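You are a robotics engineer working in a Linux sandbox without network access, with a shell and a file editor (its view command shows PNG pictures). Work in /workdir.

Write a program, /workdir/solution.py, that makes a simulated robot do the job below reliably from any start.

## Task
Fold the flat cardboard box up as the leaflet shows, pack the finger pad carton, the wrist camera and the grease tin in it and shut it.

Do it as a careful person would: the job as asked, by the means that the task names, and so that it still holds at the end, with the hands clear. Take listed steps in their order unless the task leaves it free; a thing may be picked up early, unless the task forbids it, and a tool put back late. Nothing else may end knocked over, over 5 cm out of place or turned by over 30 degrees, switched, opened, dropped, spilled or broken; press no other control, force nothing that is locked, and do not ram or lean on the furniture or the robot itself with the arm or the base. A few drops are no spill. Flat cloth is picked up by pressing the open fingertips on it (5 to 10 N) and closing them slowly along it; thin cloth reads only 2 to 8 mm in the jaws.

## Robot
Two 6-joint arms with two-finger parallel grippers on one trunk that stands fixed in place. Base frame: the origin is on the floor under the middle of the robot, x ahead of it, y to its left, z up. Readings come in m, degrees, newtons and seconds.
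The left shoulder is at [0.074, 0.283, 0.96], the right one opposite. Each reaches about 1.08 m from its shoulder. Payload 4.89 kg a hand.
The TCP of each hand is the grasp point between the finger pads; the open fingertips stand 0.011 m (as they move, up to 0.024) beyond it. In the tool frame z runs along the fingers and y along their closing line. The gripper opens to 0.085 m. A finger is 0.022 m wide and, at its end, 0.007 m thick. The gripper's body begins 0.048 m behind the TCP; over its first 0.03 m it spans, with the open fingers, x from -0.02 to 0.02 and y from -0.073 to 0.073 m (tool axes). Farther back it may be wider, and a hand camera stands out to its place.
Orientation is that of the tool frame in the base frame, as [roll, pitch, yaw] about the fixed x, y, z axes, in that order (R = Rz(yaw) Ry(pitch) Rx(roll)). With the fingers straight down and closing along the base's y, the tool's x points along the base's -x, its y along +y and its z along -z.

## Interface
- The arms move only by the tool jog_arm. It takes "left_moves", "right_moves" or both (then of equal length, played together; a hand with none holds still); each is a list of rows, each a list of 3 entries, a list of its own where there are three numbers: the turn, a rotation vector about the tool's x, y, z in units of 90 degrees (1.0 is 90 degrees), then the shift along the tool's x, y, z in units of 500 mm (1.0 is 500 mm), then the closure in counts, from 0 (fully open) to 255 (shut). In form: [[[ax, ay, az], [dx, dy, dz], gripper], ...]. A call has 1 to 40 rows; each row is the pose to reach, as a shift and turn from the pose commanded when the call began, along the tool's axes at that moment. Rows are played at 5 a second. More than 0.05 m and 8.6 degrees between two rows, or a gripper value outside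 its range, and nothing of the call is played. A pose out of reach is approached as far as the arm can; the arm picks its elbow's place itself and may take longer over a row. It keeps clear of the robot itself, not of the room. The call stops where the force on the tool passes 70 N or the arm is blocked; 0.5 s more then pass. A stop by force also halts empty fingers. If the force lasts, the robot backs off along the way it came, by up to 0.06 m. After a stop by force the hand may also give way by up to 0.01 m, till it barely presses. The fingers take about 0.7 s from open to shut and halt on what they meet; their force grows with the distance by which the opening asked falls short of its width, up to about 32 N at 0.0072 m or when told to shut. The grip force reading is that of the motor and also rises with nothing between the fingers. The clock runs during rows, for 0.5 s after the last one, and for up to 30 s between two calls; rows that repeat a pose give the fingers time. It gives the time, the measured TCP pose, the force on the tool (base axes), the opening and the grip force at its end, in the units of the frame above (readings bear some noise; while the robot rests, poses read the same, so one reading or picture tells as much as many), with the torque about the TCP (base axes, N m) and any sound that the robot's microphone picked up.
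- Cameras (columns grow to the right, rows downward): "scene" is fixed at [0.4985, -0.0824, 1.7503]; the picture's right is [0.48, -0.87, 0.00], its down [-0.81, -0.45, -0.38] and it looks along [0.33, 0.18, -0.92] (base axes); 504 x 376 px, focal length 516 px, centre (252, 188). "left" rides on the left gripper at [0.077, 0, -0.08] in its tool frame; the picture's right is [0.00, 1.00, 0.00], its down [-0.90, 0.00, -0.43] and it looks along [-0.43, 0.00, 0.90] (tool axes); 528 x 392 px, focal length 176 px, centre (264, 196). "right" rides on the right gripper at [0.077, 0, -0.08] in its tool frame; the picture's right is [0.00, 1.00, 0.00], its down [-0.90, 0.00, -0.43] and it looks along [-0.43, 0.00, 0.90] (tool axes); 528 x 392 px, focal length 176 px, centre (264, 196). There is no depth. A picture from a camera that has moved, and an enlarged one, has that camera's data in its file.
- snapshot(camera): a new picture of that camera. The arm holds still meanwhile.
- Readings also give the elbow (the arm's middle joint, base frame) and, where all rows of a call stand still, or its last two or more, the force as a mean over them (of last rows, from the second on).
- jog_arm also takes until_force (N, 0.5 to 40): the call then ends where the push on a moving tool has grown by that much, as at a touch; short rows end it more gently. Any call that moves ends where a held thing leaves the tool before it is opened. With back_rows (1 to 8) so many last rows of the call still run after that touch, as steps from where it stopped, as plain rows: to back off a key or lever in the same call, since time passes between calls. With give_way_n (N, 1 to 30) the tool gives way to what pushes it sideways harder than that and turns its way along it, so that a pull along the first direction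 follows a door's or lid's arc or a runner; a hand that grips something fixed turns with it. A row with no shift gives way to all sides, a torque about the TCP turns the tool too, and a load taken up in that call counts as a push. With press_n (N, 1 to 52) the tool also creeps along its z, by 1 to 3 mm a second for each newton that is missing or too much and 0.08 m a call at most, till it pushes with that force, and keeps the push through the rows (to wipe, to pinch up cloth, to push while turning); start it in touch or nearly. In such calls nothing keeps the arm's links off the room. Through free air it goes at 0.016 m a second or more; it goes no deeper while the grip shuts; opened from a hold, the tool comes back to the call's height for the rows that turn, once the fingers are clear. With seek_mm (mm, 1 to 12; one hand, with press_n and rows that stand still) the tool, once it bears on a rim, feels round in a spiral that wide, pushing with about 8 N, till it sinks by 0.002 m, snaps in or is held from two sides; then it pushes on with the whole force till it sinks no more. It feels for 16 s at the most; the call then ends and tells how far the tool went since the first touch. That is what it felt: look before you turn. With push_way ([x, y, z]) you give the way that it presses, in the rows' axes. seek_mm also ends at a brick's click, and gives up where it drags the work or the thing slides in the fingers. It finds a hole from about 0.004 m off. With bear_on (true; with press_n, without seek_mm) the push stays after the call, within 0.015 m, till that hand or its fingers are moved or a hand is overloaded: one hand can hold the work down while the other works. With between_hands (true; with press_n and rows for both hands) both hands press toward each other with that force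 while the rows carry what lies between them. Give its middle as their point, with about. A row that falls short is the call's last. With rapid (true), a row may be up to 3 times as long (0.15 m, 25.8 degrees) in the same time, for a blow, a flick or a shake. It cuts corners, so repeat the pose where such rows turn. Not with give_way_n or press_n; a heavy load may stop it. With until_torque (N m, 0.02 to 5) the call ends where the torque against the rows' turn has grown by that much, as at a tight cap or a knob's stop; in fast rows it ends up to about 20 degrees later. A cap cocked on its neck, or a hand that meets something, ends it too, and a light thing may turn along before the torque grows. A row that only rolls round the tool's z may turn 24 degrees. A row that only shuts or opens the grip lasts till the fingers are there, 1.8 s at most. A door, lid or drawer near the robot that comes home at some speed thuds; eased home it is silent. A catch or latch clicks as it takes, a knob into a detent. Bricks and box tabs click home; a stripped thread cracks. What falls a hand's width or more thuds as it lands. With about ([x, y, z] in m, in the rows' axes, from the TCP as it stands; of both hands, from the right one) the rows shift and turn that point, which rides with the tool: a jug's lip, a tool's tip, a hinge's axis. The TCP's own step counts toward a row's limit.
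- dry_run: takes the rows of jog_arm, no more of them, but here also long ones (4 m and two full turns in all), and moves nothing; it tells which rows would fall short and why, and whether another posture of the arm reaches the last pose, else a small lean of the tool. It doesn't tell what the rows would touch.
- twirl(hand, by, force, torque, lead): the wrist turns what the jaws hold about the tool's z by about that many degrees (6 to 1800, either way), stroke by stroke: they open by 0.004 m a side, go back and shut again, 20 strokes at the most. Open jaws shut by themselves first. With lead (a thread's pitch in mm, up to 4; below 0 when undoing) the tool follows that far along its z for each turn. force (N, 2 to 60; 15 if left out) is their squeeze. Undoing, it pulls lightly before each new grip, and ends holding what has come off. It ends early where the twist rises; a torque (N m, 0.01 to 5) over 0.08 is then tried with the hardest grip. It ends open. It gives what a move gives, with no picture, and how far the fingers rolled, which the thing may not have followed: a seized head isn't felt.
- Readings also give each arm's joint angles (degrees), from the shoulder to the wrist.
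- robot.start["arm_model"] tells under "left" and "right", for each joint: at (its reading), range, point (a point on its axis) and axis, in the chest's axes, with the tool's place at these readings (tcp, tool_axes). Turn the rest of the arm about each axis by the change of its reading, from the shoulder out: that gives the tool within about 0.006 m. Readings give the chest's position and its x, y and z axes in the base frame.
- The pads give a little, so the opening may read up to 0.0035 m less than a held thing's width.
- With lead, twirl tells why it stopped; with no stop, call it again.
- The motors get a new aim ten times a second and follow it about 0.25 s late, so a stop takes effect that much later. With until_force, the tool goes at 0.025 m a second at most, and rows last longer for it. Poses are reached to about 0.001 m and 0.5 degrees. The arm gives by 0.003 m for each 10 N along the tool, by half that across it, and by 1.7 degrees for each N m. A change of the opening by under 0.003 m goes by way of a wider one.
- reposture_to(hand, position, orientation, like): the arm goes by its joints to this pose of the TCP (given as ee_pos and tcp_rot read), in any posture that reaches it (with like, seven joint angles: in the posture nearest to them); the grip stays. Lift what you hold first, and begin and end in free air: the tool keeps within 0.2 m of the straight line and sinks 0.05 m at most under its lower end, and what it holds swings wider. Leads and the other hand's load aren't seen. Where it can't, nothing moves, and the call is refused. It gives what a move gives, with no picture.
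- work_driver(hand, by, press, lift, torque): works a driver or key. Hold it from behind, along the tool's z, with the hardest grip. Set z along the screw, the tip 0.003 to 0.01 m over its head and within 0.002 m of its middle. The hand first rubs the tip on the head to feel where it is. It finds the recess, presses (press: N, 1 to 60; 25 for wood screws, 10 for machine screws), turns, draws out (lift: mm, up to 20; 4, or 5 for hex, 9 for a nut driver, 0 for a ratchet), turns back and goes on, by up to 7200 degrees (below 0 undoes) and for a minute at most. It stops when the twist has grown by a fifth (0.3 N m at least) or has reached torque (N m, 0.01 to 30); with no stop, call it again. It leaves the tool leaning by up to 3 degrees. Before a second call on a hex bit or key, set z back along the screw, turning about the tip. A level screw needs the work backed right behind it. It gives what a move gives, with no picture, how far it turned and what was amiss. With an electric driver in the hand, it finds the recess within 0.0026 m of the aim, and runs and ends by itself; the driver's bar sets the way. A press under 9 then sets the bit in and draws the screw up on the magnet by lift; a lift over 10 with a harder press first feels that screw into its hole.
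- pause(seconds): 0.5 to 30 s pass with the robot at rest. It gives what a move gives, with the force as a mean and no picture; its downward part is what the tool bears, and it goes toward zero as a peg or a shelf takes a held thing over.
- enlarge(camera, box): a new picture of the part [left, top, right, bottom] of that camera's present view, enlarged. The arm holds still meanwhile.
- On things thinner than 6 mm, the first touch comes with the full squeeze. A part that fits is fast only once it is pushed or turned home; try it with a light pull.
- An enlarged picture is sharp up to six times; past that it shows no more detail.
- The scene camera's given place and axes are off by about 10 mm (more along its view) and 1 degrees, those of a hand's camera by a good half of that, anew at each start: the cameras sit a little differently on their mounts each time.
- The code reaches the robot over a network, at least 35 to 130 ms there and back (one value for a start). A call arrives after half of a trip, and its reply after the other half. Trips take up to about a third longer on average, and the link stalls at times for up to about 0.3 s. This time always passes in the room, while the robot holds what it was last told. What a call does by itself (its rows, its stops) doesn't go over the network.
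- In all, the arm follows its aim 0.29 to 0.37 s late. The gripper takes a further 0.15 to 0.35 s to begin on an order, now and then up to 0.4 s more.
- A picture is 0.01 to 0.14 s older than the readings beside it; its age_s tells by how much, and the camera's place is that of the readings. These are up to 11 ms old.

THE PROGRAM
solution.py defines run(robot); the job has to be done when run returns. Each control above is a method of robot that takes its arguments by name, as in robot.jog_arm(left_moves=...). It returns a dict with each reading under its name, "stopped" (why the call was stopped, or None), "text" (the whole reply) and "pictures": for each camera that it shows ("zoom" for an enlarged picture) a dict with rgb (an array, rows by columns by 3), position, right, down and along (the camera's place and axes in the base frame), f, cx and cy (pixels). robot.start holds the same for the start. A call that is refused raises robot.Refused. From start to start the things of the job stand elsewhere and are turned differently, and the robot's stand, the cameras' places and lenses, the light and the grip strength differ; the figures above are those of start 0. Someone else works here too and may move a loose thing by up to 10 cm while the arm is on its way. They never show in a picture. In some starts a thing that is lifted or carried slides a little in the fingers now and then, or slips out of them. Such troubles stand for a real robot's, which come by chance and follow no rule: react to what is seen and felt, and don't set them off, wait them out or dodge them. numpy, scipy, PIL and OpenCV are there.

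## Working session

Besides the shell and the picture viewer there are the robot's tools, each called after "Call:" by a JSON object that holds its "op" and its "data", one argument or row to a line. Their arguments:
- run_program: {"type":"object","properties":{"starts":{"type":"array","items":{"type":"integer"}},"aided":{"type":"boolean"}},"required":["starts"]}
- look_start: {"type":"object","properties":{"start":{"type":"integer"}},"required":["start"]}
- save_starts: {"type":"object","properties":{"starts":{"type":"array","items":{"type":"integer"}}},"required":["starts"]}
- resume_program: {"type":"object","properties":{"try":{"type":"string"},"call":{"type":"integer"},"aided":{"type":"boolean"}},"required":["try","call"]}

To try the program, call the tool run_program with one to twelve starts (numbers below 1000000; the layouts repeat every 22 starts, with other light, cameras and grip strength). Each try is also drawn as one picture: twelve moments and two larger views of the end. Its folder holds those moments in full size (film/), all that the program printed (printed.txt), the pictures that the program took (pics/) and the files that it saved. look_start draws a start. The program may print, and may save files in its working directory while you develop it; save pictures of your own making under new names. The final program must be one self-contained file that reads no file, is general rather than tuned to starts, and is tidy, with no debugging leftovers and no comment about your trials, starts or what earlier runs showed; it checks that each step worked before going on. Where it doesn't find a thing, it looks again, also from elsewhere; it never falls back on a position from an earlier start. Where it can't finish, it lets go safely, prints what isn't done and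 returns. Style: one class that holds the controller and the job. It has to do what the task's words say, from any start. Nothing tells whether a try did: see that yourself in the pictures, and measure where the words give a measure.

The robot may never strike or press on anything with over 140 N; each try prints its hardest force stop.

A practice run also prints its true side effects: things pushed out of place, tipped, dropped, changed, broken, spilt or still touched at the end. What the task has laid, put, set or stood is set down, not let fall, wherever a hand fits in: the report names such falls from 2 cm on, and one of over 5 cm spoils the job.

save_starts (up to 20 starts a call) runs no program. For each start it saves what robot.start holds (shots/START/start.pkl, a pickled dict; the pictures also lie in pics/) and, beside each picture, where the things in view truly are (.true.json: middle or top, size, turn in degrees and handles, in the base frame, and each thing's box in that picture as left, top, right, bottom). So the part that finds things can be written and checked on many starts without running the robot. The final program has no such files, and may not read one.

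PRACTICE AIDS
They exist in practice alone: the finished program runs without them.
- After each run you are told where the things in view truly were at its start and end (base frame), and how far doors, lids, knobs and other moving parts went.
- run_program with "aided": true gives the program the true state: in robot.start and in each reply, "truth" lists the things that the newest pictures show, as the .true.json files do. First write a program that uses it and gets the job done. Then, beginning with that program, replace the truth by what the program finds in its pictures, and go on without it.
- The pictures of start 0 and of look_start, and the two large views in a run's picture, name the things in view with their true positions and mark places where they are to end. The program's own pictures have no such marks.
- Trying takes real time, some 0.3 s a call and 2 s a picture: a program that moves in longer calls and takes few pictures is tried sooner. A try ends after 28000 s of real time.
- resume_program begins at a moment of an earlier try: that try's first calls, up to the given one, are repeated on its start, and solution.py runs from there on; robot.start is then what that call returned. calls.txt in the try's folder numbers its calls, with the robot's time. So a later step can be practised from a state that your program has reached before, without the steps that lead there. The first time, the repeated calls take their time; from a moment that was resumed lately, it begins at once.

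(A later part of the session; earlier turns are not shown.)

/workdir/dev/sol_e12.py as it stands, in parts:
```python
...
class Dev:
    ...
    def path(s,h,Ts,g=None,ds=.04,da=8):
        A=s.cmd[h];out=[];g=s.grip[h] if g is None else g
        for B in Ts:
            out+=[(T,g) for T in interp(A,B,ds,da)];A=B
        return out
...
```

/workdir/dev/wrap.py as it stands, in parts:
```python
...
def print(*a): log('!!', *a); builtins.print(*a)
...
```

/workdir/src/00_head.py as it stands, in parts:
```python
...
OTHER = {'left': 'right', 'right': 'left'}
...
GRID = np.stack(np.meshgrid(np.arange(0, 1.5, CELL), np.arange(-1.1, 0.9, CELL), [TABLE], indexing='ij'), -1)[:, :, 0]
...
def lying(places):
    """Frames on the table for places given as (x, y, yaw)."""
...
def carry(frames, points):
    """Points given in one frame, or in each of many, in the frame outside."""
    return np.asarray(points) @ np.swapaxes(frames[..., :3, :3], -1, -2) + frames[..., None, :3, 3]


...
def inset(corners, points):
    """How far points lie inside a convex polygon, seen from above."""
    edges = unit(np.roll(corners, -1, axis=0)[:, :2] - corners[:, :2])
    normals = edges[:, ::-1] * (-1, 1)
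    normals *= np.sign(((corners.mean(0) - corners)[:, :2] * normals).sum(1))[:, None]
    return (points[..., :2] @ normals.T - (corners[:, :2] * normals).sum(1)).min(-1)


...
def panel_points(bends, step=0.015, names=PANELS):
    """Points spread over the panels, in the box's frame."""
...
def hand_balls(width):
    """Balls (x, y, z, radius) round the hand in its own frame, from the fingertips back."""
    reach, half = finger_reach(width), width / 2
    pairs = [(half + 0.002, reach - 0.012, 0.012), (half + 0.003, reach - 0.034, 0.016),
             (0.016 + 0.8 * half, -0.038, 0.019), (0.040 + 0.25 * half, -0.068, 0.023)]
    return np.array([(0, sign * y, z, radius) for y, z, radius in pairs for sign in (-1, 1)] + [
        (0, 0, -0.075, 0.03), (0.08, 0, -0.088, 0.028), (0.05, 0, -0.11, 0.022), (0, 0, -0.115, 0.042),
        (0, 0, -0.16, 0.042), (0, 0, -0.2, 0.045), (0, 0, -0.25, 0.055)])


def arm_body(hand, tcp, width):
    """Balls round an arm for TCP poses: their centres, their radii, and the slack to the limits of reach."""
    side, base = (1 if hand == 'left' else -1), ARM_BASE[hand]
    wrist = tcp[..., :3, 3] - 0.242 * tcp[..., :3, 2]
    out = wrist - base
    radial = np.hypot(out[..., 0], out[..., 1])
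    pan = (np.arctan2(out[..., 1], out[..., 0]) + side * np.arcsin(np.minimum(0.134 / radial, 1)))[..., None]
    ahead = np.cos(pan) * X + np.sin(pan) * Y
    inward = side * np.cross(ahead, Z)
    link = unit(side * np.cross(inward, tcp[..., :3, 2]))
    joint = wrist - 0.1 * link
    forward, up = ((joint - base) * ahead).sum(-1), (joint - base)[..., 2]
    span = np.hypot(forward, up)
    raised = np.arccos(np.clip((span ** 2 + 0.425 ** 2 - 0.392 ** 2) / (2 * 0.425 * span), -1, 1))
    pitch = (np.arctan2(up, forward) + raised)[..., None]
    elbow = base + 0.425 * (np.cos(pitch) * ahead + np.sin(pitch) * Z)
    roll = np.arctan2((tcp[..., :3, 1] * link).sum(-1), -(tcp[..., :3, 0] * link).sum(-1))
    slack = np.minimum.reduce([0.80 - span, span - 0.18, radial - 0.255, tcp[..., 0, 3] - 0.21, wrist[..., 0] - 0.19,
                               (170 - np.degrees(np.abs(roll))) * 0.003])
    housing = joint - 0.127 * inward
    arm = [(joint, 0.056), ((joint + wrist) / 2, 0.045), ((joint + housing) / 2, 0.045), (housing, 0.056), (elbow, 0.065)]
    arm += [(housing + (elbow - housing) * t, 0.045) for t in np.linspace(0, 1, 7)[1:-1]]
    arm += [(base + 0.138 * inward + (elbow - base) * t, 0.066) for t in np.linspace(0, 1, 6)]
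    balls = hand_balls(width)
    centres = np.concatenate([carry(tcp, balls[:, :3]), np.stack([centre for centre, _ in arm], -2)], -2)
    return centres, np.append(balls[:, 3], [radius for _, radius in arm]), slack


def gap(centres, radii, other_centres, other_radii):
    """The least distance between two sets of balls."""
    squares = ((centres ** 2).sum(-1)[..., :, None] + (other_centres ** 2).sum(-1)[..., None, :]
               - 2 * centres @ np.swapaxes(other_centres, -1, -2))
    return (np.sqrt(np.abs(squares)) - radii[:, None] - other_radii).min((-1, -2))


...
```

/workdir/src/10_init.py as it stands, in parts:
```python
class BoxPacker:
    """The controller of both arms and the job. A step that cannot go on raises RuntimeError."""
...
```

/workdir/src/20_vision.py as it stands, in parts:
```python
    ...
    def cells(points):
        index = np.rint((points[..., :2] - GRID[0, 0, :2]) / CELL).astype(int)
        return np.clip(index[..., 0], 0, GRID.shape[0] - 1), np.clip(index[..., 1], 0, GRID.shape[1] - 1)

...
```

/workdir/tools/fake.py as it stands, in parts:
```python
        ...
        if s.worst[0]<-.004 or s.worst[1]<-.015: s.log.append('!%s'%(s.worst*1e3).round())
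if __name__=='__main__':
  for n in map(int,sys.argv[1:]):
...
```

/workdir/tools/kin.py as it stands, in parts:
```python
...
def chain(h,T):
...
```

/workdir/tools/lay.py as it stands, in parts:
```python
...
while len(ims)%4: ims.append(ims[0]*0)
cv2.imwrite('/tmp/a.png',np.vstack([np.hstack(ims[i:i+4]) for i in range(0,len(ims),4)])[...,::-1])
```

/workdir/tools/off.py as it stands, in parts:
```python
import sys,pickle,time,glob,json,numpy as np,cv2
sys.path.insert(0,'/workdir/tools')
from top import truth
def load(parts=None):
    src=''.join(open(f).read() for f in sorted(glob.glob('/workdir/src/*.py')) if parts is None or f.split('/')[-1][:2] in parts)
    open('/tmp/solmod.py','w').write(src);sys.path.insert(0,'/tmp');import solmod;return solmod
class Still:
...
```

Call:
{"op": "run_program", "data": {
  "starts": [17]
}}

```text
start 17: the program ran to its end; ended at 92 s after 700 calls; force stops 0; side effects: none; picture: runs/031_start17/film.png
truly, at the start (base frame, m): flat cardboard box middle [0.655, 0.044, 0.741], turned 50.0 degrees; finger pad carton middle [0.868, -0.116, 0.75], turned -63.0 degrees; flat cardboard box inside top [0.654, 0.045, 0.743], turned 50.0 degrees; wrist camera middle [0.845, -0.232, 0.749], turned -42.0 degrees; grease tin middle [0.924, 0.017, 0.749], turned 163.0 degrees; flat cardboard box right back ear middle [0.645, 0.207, 0.741], turned to 0.0 degrees (shut 90.0, open 0.0); flat cardboard box right lid wing middle [0.552, 0.271, 0.741], turned to 0.0 degrees (shut 90.0, open 0.0); flat cardboard box right side middle [0.731, 0.135, 0.741], turned to 0.0 degrees (shut 90.0, open 0.0); box leaflet middle [0.965, 0.3, 0.873], turned -55.0 degrees; flat cardboard box back wall middle [0.568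, 0.117, 0.741], turned to -0.0 degrees (shut 90.0, open 0.0); flat cardboard box left front ear middle [0.665, -0.118, 0.741], turned to -0.0 degrees (shut 90.0, open 0.0); flat cardboard box lid middle [0.485, 0.187, 0.741], turned to 0.0 degrees (shut 90.0, open 0.0); flat cardboard box left side middle [0.579, -0.046, 0.741], turned to -0.0 degrees (shut 90.0, open 0.0); flat cardboard box lid flap middle [0.406, 0.253, 0.741], turned to 0.0 degrees (shut 90.0, open 0.0); flat cardboard box left back ear middle [0.493, 0.026, 0.741], turned to 0.0 degrees (shut 90.0, open 0.0); flat cardboard box right front ear middle [0.817, 0.062, 0.741], turned to -0.0 degrees (shut 90.0, open 0.0)
truly, at the end (base frame, m): flat cardboard box middle [0.655, 0.044, 0.741], turned 50.0 degrees; finger pad carton middle [0.868, -0.116, 0.75], turned -63.0 degrees; flat cardboard box inside top [0.654, 0.045, 0.743], turned 50.0 degrees; wrist camera middle [0.845, -0.232, 0.749], turned -42.0 degrees; grease tin middle [0.924, 0.017, 0.749], turned 163.0 degrees; flat cardboard box right back ear middle [0.645, 0.207, 0.741], turned to 0.0 degrees (shut 90.0, open 0.0); flat cardboard box right lid wing middle [0.552, 0.271, 0.741], turned to 0.0 degrees (shut 90.0, open 0.0); flat cardboard box right side middle [0.731, 0.135, 0.741], turned to 0.0 degrees (shut 90.0, open 0.0); box leaflet middle [0.965, 0.3, 0.873], turned -55.0 degrees; flat cardboard box back wall middle [0.568, 0.117, 0.741], turned to -0.0 degrees (shut 90.0, open 0.0); flat cardboard box left front ear middle [0.665, -0.118, 0.741], turned to -0.0 degrees (shut 90.0, open 0.0); flat cardboard box lid middle [0.485, 0.187, 0.741], turned to 0.0 degrees (shut 90.0, open 0.0); flat cardboard box left side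 middle [0.579, -0.046, 0.741], turned to -0.0 degrees (shut 90.0, open 0.0); flat cardboard box lid flap middle [0.406, 0.253, 0.741], turned to 0.0 degrees (shut 90.0, open 0.0); flat cardboard box left back ear middle [0.493, 0.026, 0.741], turned to 0.0 degrees (shut 90.0, open 0.0); flat cardboard box right front ear middle [0.817, 0.062, 0.741], turned to -0.0 degrees (shut 90.0, open 0.0)
truly, parts that move: flat cardboard box right back ear turns from 90 (shut) to 0 (open) degrees: 0 at the start, 0 to 0 on the way, 0 at the end; flat cardboard box right lid wing turns from 90 (shut) to 0 (open) degrees: 0 at the start, 0 to 0 on the way, 0 at the end; flat cardboard box right side turns from 90 (shut) to 0 (open) degrees: 0 at the start, 0 to 0 on the way, 0 at the end; flat cardboard box back wall turns from 90 (shut) to 0 (open) degrees: -0 at the start, -0 to -0 on the way, -0 at the end; flat cardboard box left front ear turns from 90 (shut) to 0 (open) degrees: -0 at the start, -0 to -0 on the way, -0 at the end; flat cardboard box lid turns from 90 (shut) to 0 (open) degrees: 0 at the start, 0 to 0 on the way, 0 at the end; flat cardboard box left side turns from 90 (shut) to 0 (open) degrees: -0 at the start, -0 to -0 on the way, -0 at the end; flat cardboard box lid flap turns from 90 (shut) to 0 (open) degrees: 0 at the start, 0 to 0 on the way, 0 at the end
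every row is in reach
every row is in reach
left hand would fall short: row 24, 25, 26, 27, 28, 29, 30, 31, 32, 33, 34, 35, 36, 37 (row 24: the arm would meet the other arm; short by 0.009 m and 0.0 degrees; no clear posture reaches the last pose from here; it does with the tool turned by [-2.0, -15.0, 0.0] degrees about the base axes)
```

```bash
cd /workdir && cat > /tmp/d.py <<'EOF'
import sys,re;sys.path.insert(0,'tools')
from off import *
from collections import Counter
S=load();D=pickle.load(open('runs/031_start17/dry.pkl','rb'))
names='f1 f1 f2 f2 kn kn bd bd mid cam cam2 h115 h160 h200 h250 joint jw jh housing elbow a1 a2 a3 a4 a5 u0 u1 u2 u3 u4 u5'.split()
res={};free=[];why=Counter()
for h,P,w,O,wo,t in D:
    c,r,_=S.arm_body(h,P,w);co,ro,_=S.arm_body(S.OTHER[h],O,wo)
    G=np.linalg.norm(c[:,:,None]-co,axis=-1)-r[:,None]-ro
    m=re.search(r'\(row (\d+): ([^;]*);',t)
    if not m: why['ok' if 'every' in t else t[:30]]+=1;k=len(P)
    else:
        why[m[2]]+=1;k=int(m[1])-3
        if k<1 or 'other arm' not in m[2]: continue
        i,j=np.unravel_index(G[k].argmin(),G[k].shape);res.setdefault(tuple(sorted((names[i],names[j]))),[]).append((G[k].min()+G[k-1].min())/2)
print(why)
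for k,v in sorted(res.items(),key=lambda kv:-max(kv[1])): print(k,len(v),(np.percentile(v,[0,50,100])*1e3).round())
EOF
python /tmp/d.py | head -50
```

```text
Counter({'the arm would meet the other arm': 405, 'ok': 258, 'joint 6 at its end (1 is at the shoulder)': 37})
('bd', 'joint') 6 [ 1. 16. 31.]
('h115', 'joint') 5 [-1.  1. 20.]
('bd', 'jw') 1 [19. 19. 19.]
('h250', 'mid') 2 [ 9. 13. 17.]
('h115', 'h250') 9 [-8. -3. 14.]
('bd', 'h250') 4 [-10.   0.  14.]
('housing', 'joint') 5 [-14.   3.  12.]
('h160', 'h250') 9 [-18.  -8.  11.]
('h200', 'joint') 34 [-25. -12.   9.]
('h160', 'joint') 21 [-17.  -8.   9.]
('bd', 'h200') 2 [1. 4. 7.]
('h115', 'h200') 1 [6. 6. 6.]
('h250', 'housing') 1 [4. 4. 4.]
('bd', 'h160') 3 [-24.  -9.   2.]
('h250', 'joint') 100 [-66. -22.  -1.]
('cam', 'h115') 13 [-59. -38.  -2.]
('h200', 'h250') 22 [-22. -14.  -3.]
('a1', 'h250') 1 [-4. -4. -4.]
('cam', 'kn') 7 [-37. -32.  -4.]
('h200', 'jw') 2 [-12.  -8.  -4.]
('cam', 'joint') 4 [-17. -12.  -4.]
('f2', 'kn') 1 [-5. -5. -5.]
('cam', 'f1') 2 [-13. -10.  -7.]
('cam', 'h160') 4 [-24. -13.  -7.]
('cam', 'h200') 6 [-24. -20. -10.]
('bd', 'kn') 5 [-34. -21. -11.]
('h115', 'h160') 1 [-12. -12. -12.]
('h160', 'jw') 2 [-73. -43. -12.]
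('bd', 'cam') 3 [-41. -20. -13.]
('h250', 'h250') 38 [-71. -23. -14.]
('cam', 'h250') 5 [-36. -21. -16.]
('h115', 'h115') 17 [-52. -39. -17.]
('h250', 'jw') 8 [-23. -20. -17.]
('cam', 'cam') 3 [-40. -26. -18.]
('bd', 'h115') 17 [-47. -35. -19.]
('cam', 'jw') 1 [-19. -19. -19.]
('cam', 'cam2') 2 [-23. -22. -20.]
('bd', 'f2') 1 [-21. -21. -21.]
('cam', 'f2') 2 [-27. -24. -21.]
('bd', 'mid') 10 [-46. -39. -23.]
('cam2', 'kn') 1 [-27. -27. -27.]
('bd', 'bd') 5 [-39. -37. -28.]
('cam', 'mid') 10 [-46. -35. -29.]
('cam2', 'h115') 8 [-54. -42. -35.]
('h115', 'mid') 1 [-42. -42. -42.]
```

```bash
cd /workdir && cat > /tmp/d2.py <<'EOF'
import sys,re;sys.path.insert(0,'tools')
from off import *
import kin
from scipy.optimize import least_squares
S=load();D=pickle.load(open('runs/031_start17/dry.pkl','rb'));np.set_printoptions(precision=0,suppress=True,linewidth=200)
A=[]  # (frames a, frames b, kind)
def fr(h,T,w):
    c=kin.chain(h,T);return np.array([c['W'],c['P'],c['E'],c['b'],T[:3,3]]),np.array([T[:3,0],T[:3,1],T[:3,2],c['a'],c['m']]),w
for h,P,w,O,wo,t in D:
    m=re.search(r'\(row (\d+): ([^;]*);',t);o=fr(S.OTHER[h],O,wo)
    if not m: k=len(P)
    else:
        k=int(m[1])-3
        if k<1 or 'other arm' not in m[2]: continue
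        T=P[k].copy();T[:3,3]=(P[k][:3,3]+P[k-1][:3,3])/2;A.append((fr(h,T,w),o,1))
    c,r,_=S.arm_body(h,P[:k],w);g=S.gap(c,r,*S.arm_body(S.OTHER[h],O,wo)[:2]);A.append((fr(h,P[g.argmin()],w),o,0))
pack=lambda i:[np.array([a[i][j] for a in A]) for j in range(3)]
FA,FB,K=pack(0),pack(1),np.array([a[2] for a in A])
names='rw w0 w1 rj j0 j1 rk k0 k1 rf rg rb by bz rc cx cz rfin rkn'.split()
p0=np.array([.045,-.02,.1,.045,-.01,.11,.045,-.02,.12,.043,.04,.025,.035,-.07,.025,.08,-.088,.012,.018])
def balls(F,p):
    q=dict(zip(names,p));(W,P,E,b,T),(x,y,z,a,m),w=np.moveaxis(F[0],1,0),np.moveaxis(F[1],1,0),F[2][:,None]/2;H=P-.127*m;L=[]
    def cap(u,v,r,n): L.extend((u+(v-u)*t,r) for t in np.linspace(0,1,n))
    cap(W+q['w0']*z,W+q['w1']*z,q['rw'],5);cap(P+q['j0']*a,P+q['j1']*a,q['rj'],5);cap(H+q['k0']*m,H+q['k1']*m,q['rk'],5);cap(H,E,q['rf'],11)
    cap(T-.125*z,T-.09*z,q['rg'],2);cap(T+q['bz']*z-(q['by']+.25*w)*y,T+q['bz']*z+(q['by']+.25*w)*y,q['rb'],3);L.append((T+q['cx']*x+q['cz']*z,q['rc']))
    for s in(-1,1): cap(T+s*(w+.002)*y+.008*z,T+s*(w+.003)*y-.012*z,q['rfin'],2);L.append((T+s*(.016+.8*w)*y-.038*z,q['rkn']))
    return np.stack([l[0] for l in L],1),np.array([l[1] for l in L])
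def G(p):
    (c,r),(d,s)=balls(FA,p),balls(FB,p);return np.linalg.norm(c[:,:,None]-d[:,None],axis=-1)-r[:,None]-s
def res(p):
    g=G(p).min((1,2));return np.r_[np.where(K==1,g,np.minimum(g,0))*1e3,(p-p0)*30]
print('start',np.percentile(G(p0).min((1,2))[K==1]*1e3,[0,5,25,50,75,95,100]))
p=least_squares(res,p0,loss='soft_l1',f_scale=3).x
print(dict(zip(names,(p*1e3).round())));g=G(p);gm=g.min((1,2))*1e3
print(np.percentile(gm[K==1],[0,1,5,25,50,75,95,99,100]),np.percentile(gm[K==0],[0,1,5]))
lab=sum([[n+str(i) for i in range(k)] for n,k in(('w',5),('j',5),('k',5),('f',11),('g',2),('b',3),('c',1),('fin',6))],[])
for n in np.argsort(-abs(gm)*K)[:16]:
    i,j=np.unravel_index(g[n].argmin(),g[n].shape);print(lab[i],lab[j],round(gm[n]),FA[2][n],FB[2][n],end=' | ')
EOF
python /tmp/d2.py
```

```text
start [-74. -46. -23. -13.  -6.   9.  36.]
{'rw': np.float64(39.0), 'w0': np.float64(-34.0), 'w1': np.float64(59.0), 'rj': np.float64(39.0), 'j0': np.float64(-26.0), 'j1': np.float64(93.0), 'rk': np.float64(59.0), 'k0': np.float64(-5.0), 'k1': np.float64(106.0), 'rf': np.float64(45.0), 'rg': np.float64(-30.0), 'rb': np.float64(7.0), 'by': np.float64(70.0), 'bz': np.float64(-68.0), 'rc': np.float64(6.0), 'cx': np.float64(95.0), 'cz': np.float64(-93.0), 'rfin': np.float64(2.0), 'rkn': np.float64(2.0)}
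[-56. -31.  -5.  -2.   0.   2.  13.  35.  45.] [-53. -13.  -2.]
w4 j3 -56 0.044 0.0 | w1 j0 -47 0.0 0.0 | b1 w0 45 0.085 0.044 | j3 w1 -44 0.044 0.0 | w4 j0 40 0.0 0.0 | w4 w0 39 0.0 0.085 | w2 j2 -38 0.0 0.0 | w4 w0 37 0.044 0.0 | w4 w0 35 0.0 0.085 | w4 w0 34 0.0 0.0 | b1 w0 33 0.0 0.0 | w4 w1 33 0.0 0.085 | w1 j0 -31 0.0 0.044 | b0 w4 29 0.0 0.0 | w4 k4 28 0.0 0.044 | w4 w0 27 0.0 0.044 | 
```

```bash
cd /workdir && sed -i "s/^    m=re.search(r'\\\\(row/    if t.count('would fall')>1 or S.OTHER[h]+' hand would' in t: continue\n&/" /tmp/d.py /tmp/d2.py && grep -c "would fall" /tmp/d2.py && python /tmp/d2.py | sed 's/np.float64//g' && python /tmp/d.py | head -12
```

```text
1
start [-63. -45. -23. -13.  -5.   9.  36.]
{'rw': (39.0), 'w0': (-35.0), 'w1': (64.0), 'rj': (40.0), 'j0': (-26.0), 'j1': (98.0), 'rk': (60.0), 'k0': (-7.0), 'k1': (97.0), 'rf': (45.0), 'rg': (-166.0), 'rb': (7.0), 'by': (70.0), 'bz': (-66.0), 'rc': (-1.0), 'cx': (107.0), 'cz': (-91.0), 'rfin': (3.0), 'rkn': (2.0)}
[-29.  -8.  -5.  -2.   0.   2.  17.  34.  45.] [-25.  -5.  -1.]
b1 w0 45 0.085 0.044 | w4 j0 37 0.0 0.0 | w4 w0 37 0.0 0.085 | w4 w0 35 0.044 0.0 | w4 w0 34 0.0 0.0 | b1 w0 34 0.0 0.0 | w4 w0 33 0.0 0.085 | w4 j4 32 0.0 0.085 | b0 w4 30 0.0 0.0 | k4 w0 -29 0.0 0.044 | w4 j0 26 0.0 0.044 | w4 w0 26 0.0 0.044 | w4 j0 24 0.0 0.0 | b0 j0 23 0.0 0.085 | fin5 b2 23 0.0 0.0 | c0 j3 23 0.044 0.085 | Counter({'the arm would meet the other arm': 400, 'ok': 258, 'joint 6 at its end (1 is at the shoulder)': 18})
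('bd', 'joint') 6 [ 1. 16. 31.]
('h115', 'joint') 5 [-1.  1. 20.]
('bd', 'jw') 1 [19. 19. 19.]
('h250', 'mid') 2 [ 9. 13. 17.]
('h115', 'h250') 9 [-8. -3. 14.]
('bd', 'h250') 4 [-10.   0.  14.]
('housing', 'joint') 5 [-14.   3.  12.]
('h160', 'h250') 9 [-18.  -8.  11.]
('h200', 'joint') 34 [-25. -12.   9.]
('h160', 'joint') 21 [-17.  -8.   9.]
('bd', 'h200') 2 [1. 4. 7.]
```

```bash
cd /workdir && cat >> /tmp/d2.py <<'EOF'
print()
import matplotlib;matplotlib.use('Agg');import matplotlib.pyplot as plt
fig,ax=plt.subplots(1,2,figsize=(13,6.5));B=[balls(FA,p),balls(FB,p)]
for n in range(len(K)):
  if K[n] and gm[n]>6:
    i,j=np.unravel_index(g[n].argmin(),g[n].shape);s=0 if (i>14 or j<15 and i==4) else 1
    F=(FA,FB)[s];c,r=B[1-s][0][n][:15],B[1-s][1][:15];q=(c-F[0][n][4])@F[1][n][:3].T
    k=np.argmin(np.linalg.norm(q-[0,0,-.1],axis=1)-r);print(lab[i],lab[j],round(gm[n]),q[k]*1e3,round(F[2][n]*1e3),end=' | ')
EOF
python /tmp/d2.py 2>&1| tail -3
```

```text
    import matplotlib;matplotlib.use('Agg');import matplotlib.pyplot as plt
    ^^^^^^^^^^^^^^^^^
ModuleNotFoundError: No module named 'matplotlib'
```

```bash
cd /workdir && sed -i '/matplotlib/d; s/^fig,ax=plt.subplots(1,2,figsize=(13,6.5));//' /tmp/d2.py; python /tmp/d2.py 2>&1| tail -1 | sed 's/  */ /g'
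```

```text
w4 j0 7 [ -84. 15. -176.] 0 | b0 w2 9 [-52. -93. -66.] 0 | b1 w0 45 [-89. -19. -71.] 85 | c0 j3 23 [ 67. -56. -97.] 44 | b1 w0 34 [-79. 5. -64.] 0 | b2 w3 7 [ 56. 68. -59.] 0 | b2 j3 11 [ -16. 103. -123.] 0 | w4 j0 10 [ 70. 40. -139.] 44 | w4 w0 20 [ 79. 53. -105.] 0 | b0 j2 9 [ -54. -79. -106.] 0 | w4 j0 8 [ -19. -75. -138.] 0 | w4 w0 16 [ -93. -12. -111.] 0 | b2 w4 9 [-42. 48. -89.] 44 | fin5 b2 23 [-85. -5. -90.] 0 | w4 w2 6 [ -85. 3. -137.] 85 | w4 w2 10 [ -38. 58. -107.] 85 | b0 w4 30 [ -89. -38. -122.] 0 | w4 j0 26 [ -65. 54. -116.] 0 | w4 w0 26 [ -88. -35. -100.] 0 | b0 j0 23 [ 21. -97. -4.] 0 | c0 j3 17 [ 69. -53. -80.] 0 | b0 j4 19 [-112. 29. -63.] 0 | w4 w0 33 [ -86. -26. -115.] 0 | w4 j4 32 [-92. 2. -90.] 0 | w0 f3 17 [ 123. 75. -128.] 0 | j2 w0 16 [ 85. 61. -252.] 85 | w4 j0 37 [ -89. -21. -107.] 0 | b0 j0 10 [ -33. -111. -44.] 0 | w4 j0 24 [ -93. -4. -133.] 0 | b2 j2 17 [ 21. 111. -21.] 0 | w4 w0 35 [-91. -36. -95.] 44 | w4 j4 16 [ -92. -8. -107.] 0 | w4 w0 9 [ -76. 52. -124.] 0 | w4 w4 8 [ -41. -52. -125.] 85 | k0 j0 9 [-195. 33. -262.] 85 | k1 j0 8 [ -55. 181. -244.] 85 | w4 j2 8 [ -84. -3. -159.] 0 | w4 w0 34 [-95. -23. -89.] 0 | b0 k4 14 [ 9. -98. -6.] 0 | w4 j0 9 [ -87. -5. -182.] 44 | w4 j4 6 [ -90. -12. -119.] 85 | w4 j0 6 [-119. -16. -157.] 0 | w4 w0 13 [ 43. 78. -118.] 0 | c0 w4 9 [ 122. 44. -107.] 44 | b2 j0 9 [-53. 73. -86.] 0 | w4 w0 37 [ -92. 19. -113.] 0 | fin4 c0 20 [ 76. 67. -142.] 44 | b0 w4 13 [-43. -95. -98.] 0 | 
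```

```bash
cd /workdir && python - <<'EOF'
s=open('/tmp/d2.py').read()
s=s.replace("rfin rkn'.split()","rfin rkn dx dz rd'.split()").replace(".012,.018])",".008,.012,-.03,-.09,.02])").replace("[.045,-.02,.1,.045,-.01,.11,.045,-.02,.12,.043,.04,.025,.035,-.07,.025,.08,-.088","[.04,-.03,.07,.04,-.025,.1,.05,-.01,.11,.043,.03,.015,.05,-.07,.012,.08,-.088")
s=s.replace("L.append((T+q['cx']*x+q['cz']*z,q['rc']))","L.append((T+q['cx']*x+q['cz']*z,q['rc']));L.append((T+q['dx']*x+q['dz']*z,q['rd']))").replace("('c',1)","('c',2)").replace("(p-p0)*30","(p-p0)*100")
s=s[:s.index("print()\n")]
open('/tmp/d2.py','w').write(s)
EOF
python /tmp/d2.py | sed 's/np.float64//g'
```

```text
start [-43. -27. -10.  -2.   1.  10.  29.]
{'rw': (39.0), 'w0': (-33.0), 'w1': (58.0), 'rj': (40.0), 'j0': (-26.0), 'j1': (91.0), 'rk': (35.0), 'k0': (-17.0), 'k1': (113.0), 'rf': (55.0), 'rg': (-1.0), 'rb': (7.0), 'by': (70.0), 'bz': (-67.0), 'rc': (7.0), 'cx': (95.0), 'cz': (-93.0), 'rfin': (3.0), 'rkn': (1.0), 'dx': (-55.0), 'dz': (-96.0), 'rd': (5.0)}
[-16.  -7.  -4.  -2.   0.   2.   9.  14.  24.] [-13.  -6.  -1.]
b0 j0 24 0.0 0.085 | b0 j0 20 0.0 0.0 | b2 j2 18 0.0 0.0 | c1 w4 -16 0.0 0.0 | b2 w2 16 0.0 0.0 | c1 j0 14 0.0 0.044 | f0 j0 14 0.085 0.085 | w4 j0 13 0.044 0.085 | f3 w0 -13 0.085 0.0 | c0 w3 13 0.044 0.085 | c0 j0 13 0.044 0.085 | b0 w4 11 0.0 0.085 | b2 j3 11 0.0 0.085 | w4 w0 11 0.0 0.044 | w4 j0 11 0.0 0.0 | w4 w2 11 0.085 0.085 | 
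```

```bash
cd /workdir && python - <<'EOF'
p='src/00_head.py';s=open(p).read()
s=s.replace("""(0.016 + 0.8 * half, -0.038, 0.019), (0.040 + 0.25 * half, -0.068, 0.023)]""","""(0.016 + 0.8 * half, -0.038, 0.019), (0.054, -0.068, 0.023)]""")
s=s.replace("""        (0, 0, -0.075, 0.03), (0.08, 0, -0.088, 0.028), (0.05, 0, -0.11, 0.022), (0, 0, -0.115, 0.042),
        (0, 0, -0.16, 0.042), (0, 0, -0.2, 0.045), (0, 0, -0.25, 0.055)])""","""        (0, 0, -0.075, 0.03), (0.08, 0, -0.09, 0.028), (0.05, 0, -0.11, 0.022), (-0.04, 0, -0.096, 0.024)] + [
        (0, 0, z, 0.042) for z in np.linspace(-0.115, -0.275, 5)])""")
s=s.replace("""    arm = [(joint, 0.056), ((joint + wrist) / 2, 0.045), ((joint + housing) / 2, 0.045), (housing, 0.056), (elbow, 0.065)]
    arm += [(housing + (elbow - housing) * t, 0.045) for t in np.linspace(0, 1, 7)[1:-1]]""","""    arm = [(joint + link * t, 0.043) for t in (-0.028, 0.015, 0.058)] + [(joint - inward * t, 0.043) for t in (0.04, 0.08)]
    arm += [(housing + (elbow - housing) * t, 0.056) for t in np.linspace(0, 1, 7)[:-1]] + [(elbow, 0.065)]""")
open(p,'w').write(s)
s=open('/tmp/d.py').read()
s=s.replace("cam2 h115 h160 h200 h250 joint jw jh housing elbow a1 a2 a3 a4 a5","cam2 back h1 h2 h3 h4 h5 j0 j1 j2 k1 k2 a0 a1 a2 a3 a4 a5 elbow")
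s+="print(np.percentile(np.concatenate(list(res.values()))*1e3,[0,5,25,50,75,90,95,99,100]))\n"
open('/tmp/d.py','w').write(s)
EOF
python /tmp/d.py | (head -12; tail -1)
```

```text
Counter({'the arm would meet the other arm': 400, 'ok': 258, 'joint 6 at its end (1 is at the shoulder)': 18})
('bd', 'j0') 5 [-10.   3.  12.]
('bd', 'j2') 5 [-5.  2. 11.]
('a0', 'j0') 1 [9. 9. 9.]
('a2', 'h5') 4 [-13.  -5.   7.]
('a0', 'back') 1 [3. 3. 3.]
('h3', 'j0') 28 [-12.  -6.   2.]
('back', 'j0') 4 [-14.  -4.   1.]
('bd', 'h3') 6 [-9. -4.  0.]
('h2', 'h5') 6 [-6. -4.  0.]
('h3', 'j1') 8 [-8. -6. -0.]
('h2', 'j0') 11 [-11.  -7.  -1.]
```

```bash
cd /workdir && cat > tools/st.py <<'EOF'
"draws the saved states of a run: st.py run [calls...]"
import sys,zlib,base64;sys.path.insert(0,'/workdir/tools')
from off import *
def state(f): return pickle.loads(zlib.decompress(base64.b64decode(open(f).read())))
def draw(S,b,label):
    im=np.zeros(S.GRID.shape,'u1');im[S.inset(b.table,S.GRID)>0]=(0,90,0);im[...,2]=np.where(b.easel>0,80+b.easel*600,0)
    im[b.cells(S.carry(S.lying(b.place),S.panel_points(b.bends,.004)))]=(150,120,80);im[b.clutter>0]=0;im[...,0]=np.where(b.clutter>0,np.minimum(120+b.clutter*1400,255),im[...,0])
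    for p in b.things.values():
        if p is not None: cv2.circle(im,tuple(int(k) for k in b.cells(p)[::-1]),1,(255,255,255),-1)
    im=np.ascontiguousarray(im[270:30:-1,370:90:-1]);cv2.putText(im,label,(5,16),0,.5,(255,255,255),1);return im
def save(ims,cols=4):
    while len(ims)%cols: ims.append(ims[0]*0)
    cv2.imwrite('/tmp/a.png',np.vstack([np.hstack(ims[i:i+cols]) for i in range(0,len(ims),cols)])[...,::-1])
if __name__=='__main__':
    S=load();ims=[]
    for f in sorted(glob.glob('/workdir/runs/%s*/s0*.txt'%sys.argv[1])):
        if sys.argv[2:] and str(int(f[-8:-4])) not in sys.argv[2:]: continue
        b=S.BoxPacker(Still(17));b.__dict__.update(state(f));ims.append(draw(S,b,f[-8:-4]))
    save(ims)
EOF
python tools/st.py 030
```

```text
(no output)
```

View /tmp/a.png

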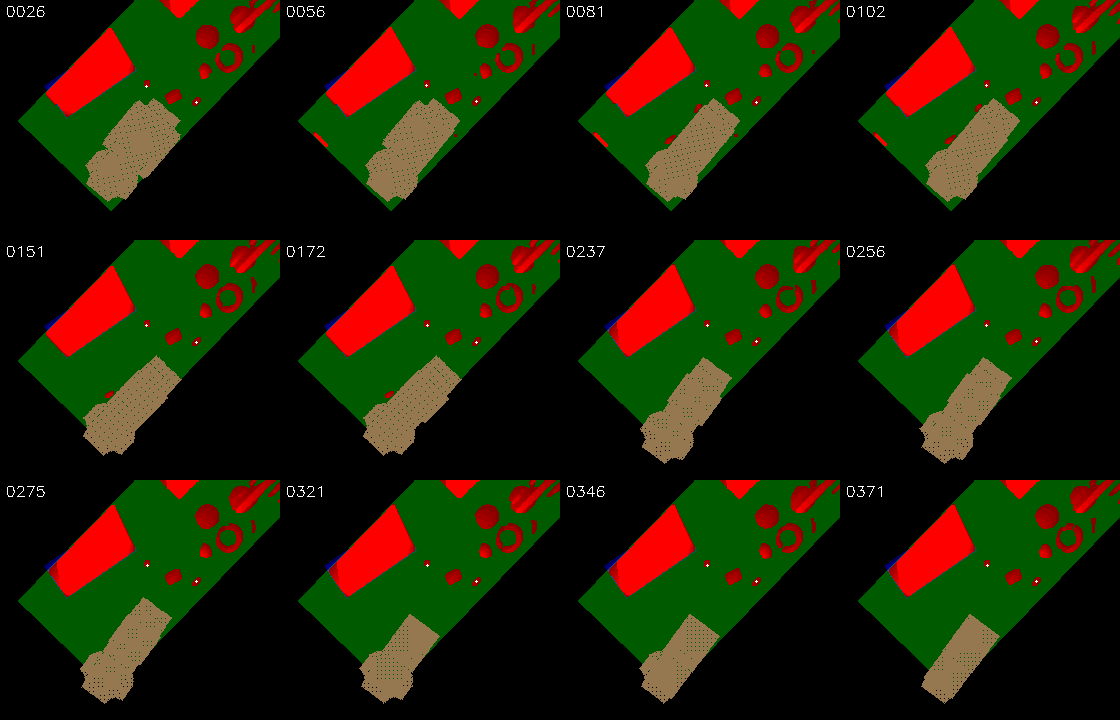

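```bash
cd /workdir && stat -c '%y %n' runs/029*/{solution.py,film.png,log.txt} runs/030*/{solution.py,film.png,log.txt,s0026.txt,s0371.txt} runs/031*/{solution.py,film.png} | cut -c12-19,36-; tail -1 runs/029*/log.txt
```

```text
19:04:48 runs/029_start17/solution.py
00:00:00 runs/029_start17/film.png
19:20:19 runs/029_start17/log.txt
19:22:44 runs/030_start17/solution.py
00:00:00 runs/030_start17/film.png
19:46:28 runs/030_start17/log.txt
19:23:44 runs/030_start17/s0026.txt
19:43:16 runs/030_start17/s0371.txt
19:50:54 runs/031_start17/solution.py
00:00:00 runs/031_start17/film.png
end calls 315 pics 79 time 724 real 928
```

```bash
cd /workdir && python - <<'EOF'
import glob,os,numpy as np
L=[l.split() for l in open('runs/030_start17/calls.txt') if l[0].isdigit() or l.strip()[0].isdigit()]
t={int(l[0]):float(l[1]) for l in L};k={int(l[0]):l[3] for l in L}
F=sorted(glob.glob('runs/030_start17/s0*.txt'));n=[int(f[-8:-4]) for f in F];m=[os.path.getmtime(f) for f in F]
for a,b,x,y in zip(n,n[1:],m,m[1:]): print(a,b,'real %.0f sim %.0f pics %d'%(y-x,t[b]-t[a],sum(k[i]=='snapshot' for i in range(a+1,b+1))))
print(' '.join('%s%.1f'%(k[i][0],t[i]-t[i-1]) for i in range(322,347)))
print(' '.join('%s%.1f'%(k[i][0],t[i]-t[i-1]) for i in range(152,173)))
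EOF
nproc; top -bn1 | head -12
```

```text
26 56 real 98 sim 65 pics 8
56 81 real 89 sim 61 pics 5
81 102 real 79 sim 45 pics 5
102 151 real 168 sim 114 pics 15
151 172 real 73 sim 48 pics 5
172 237 real 205 sim 136 pics 20
237 256 real 64 sim 37 pics 5
256 275 real 61 sim 40 pics 5
275 321 real 146 sim 103 pics 5
321 346 real 90 sim 59 pics 5
346 371 real 100 sim 60 pics 5
j6.3 j1.9 j0.9 j1.9 j2.1 j2.1 j2.6 j1.8 j0.9 s0.1 s0.1 j2.6 j1.5 j1.7 j6.5 j1.7 j8.8 j3.7 j1.8 j1.3 j4.2 j3.6 s0.2 s0.2 s0.1
j7.3 j1.9 j1.0 j1.8 j2.2 j2.1 j2.9 j1.3 j0.9 s0.1 s0.1 j4.0 j8.7 j2.0 j1.7 j1.9 j3.4 j4.0 s0.0 s0.2 s0.1
2
top - 20:12:13 up  4:15,  0 users,  load average: 0.40, 0.68, 0.46
Tasks: 73 total, 2 running, 71 sleep, 0 d-sleep, 0 stopped, 0 zombie
%Cpu(s):  0.0 us,  0.0 sy,  0.0 ni,100.0 id,  0.0 wa,  0.0 hi,  0.0 si,  0.0 st 
MiB Mem :   3987.3 total,   3665.8 free,    300.1 used,    240.3 buff/cache     
MiB Swap:      0.0 total,      0.0 free,      0.0 used.   3687.1 avail Mem 

  PID USER      PR  NI    VIRT    RES    SHR S  %CPU  %MEM     TIME+ COMMAND
    1 root      10 -10   67328  12688   9636 S   0.0   0.3   1:01.37 process_a+
    2 root      20   0       0      0      0 S   0.0   0.0   0:00.00 kthreadd
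    3 root      20   0       0      0      0 S   0.0   0.0   0:00.00 pool_work+
    4 root       0 -20       0      0      0 I   0.0   0.0   0:00.00 kworker/R+
    5 root       0 -20       0      0      0 I   0.0   0.0   0:00.00 kworker/R+
```

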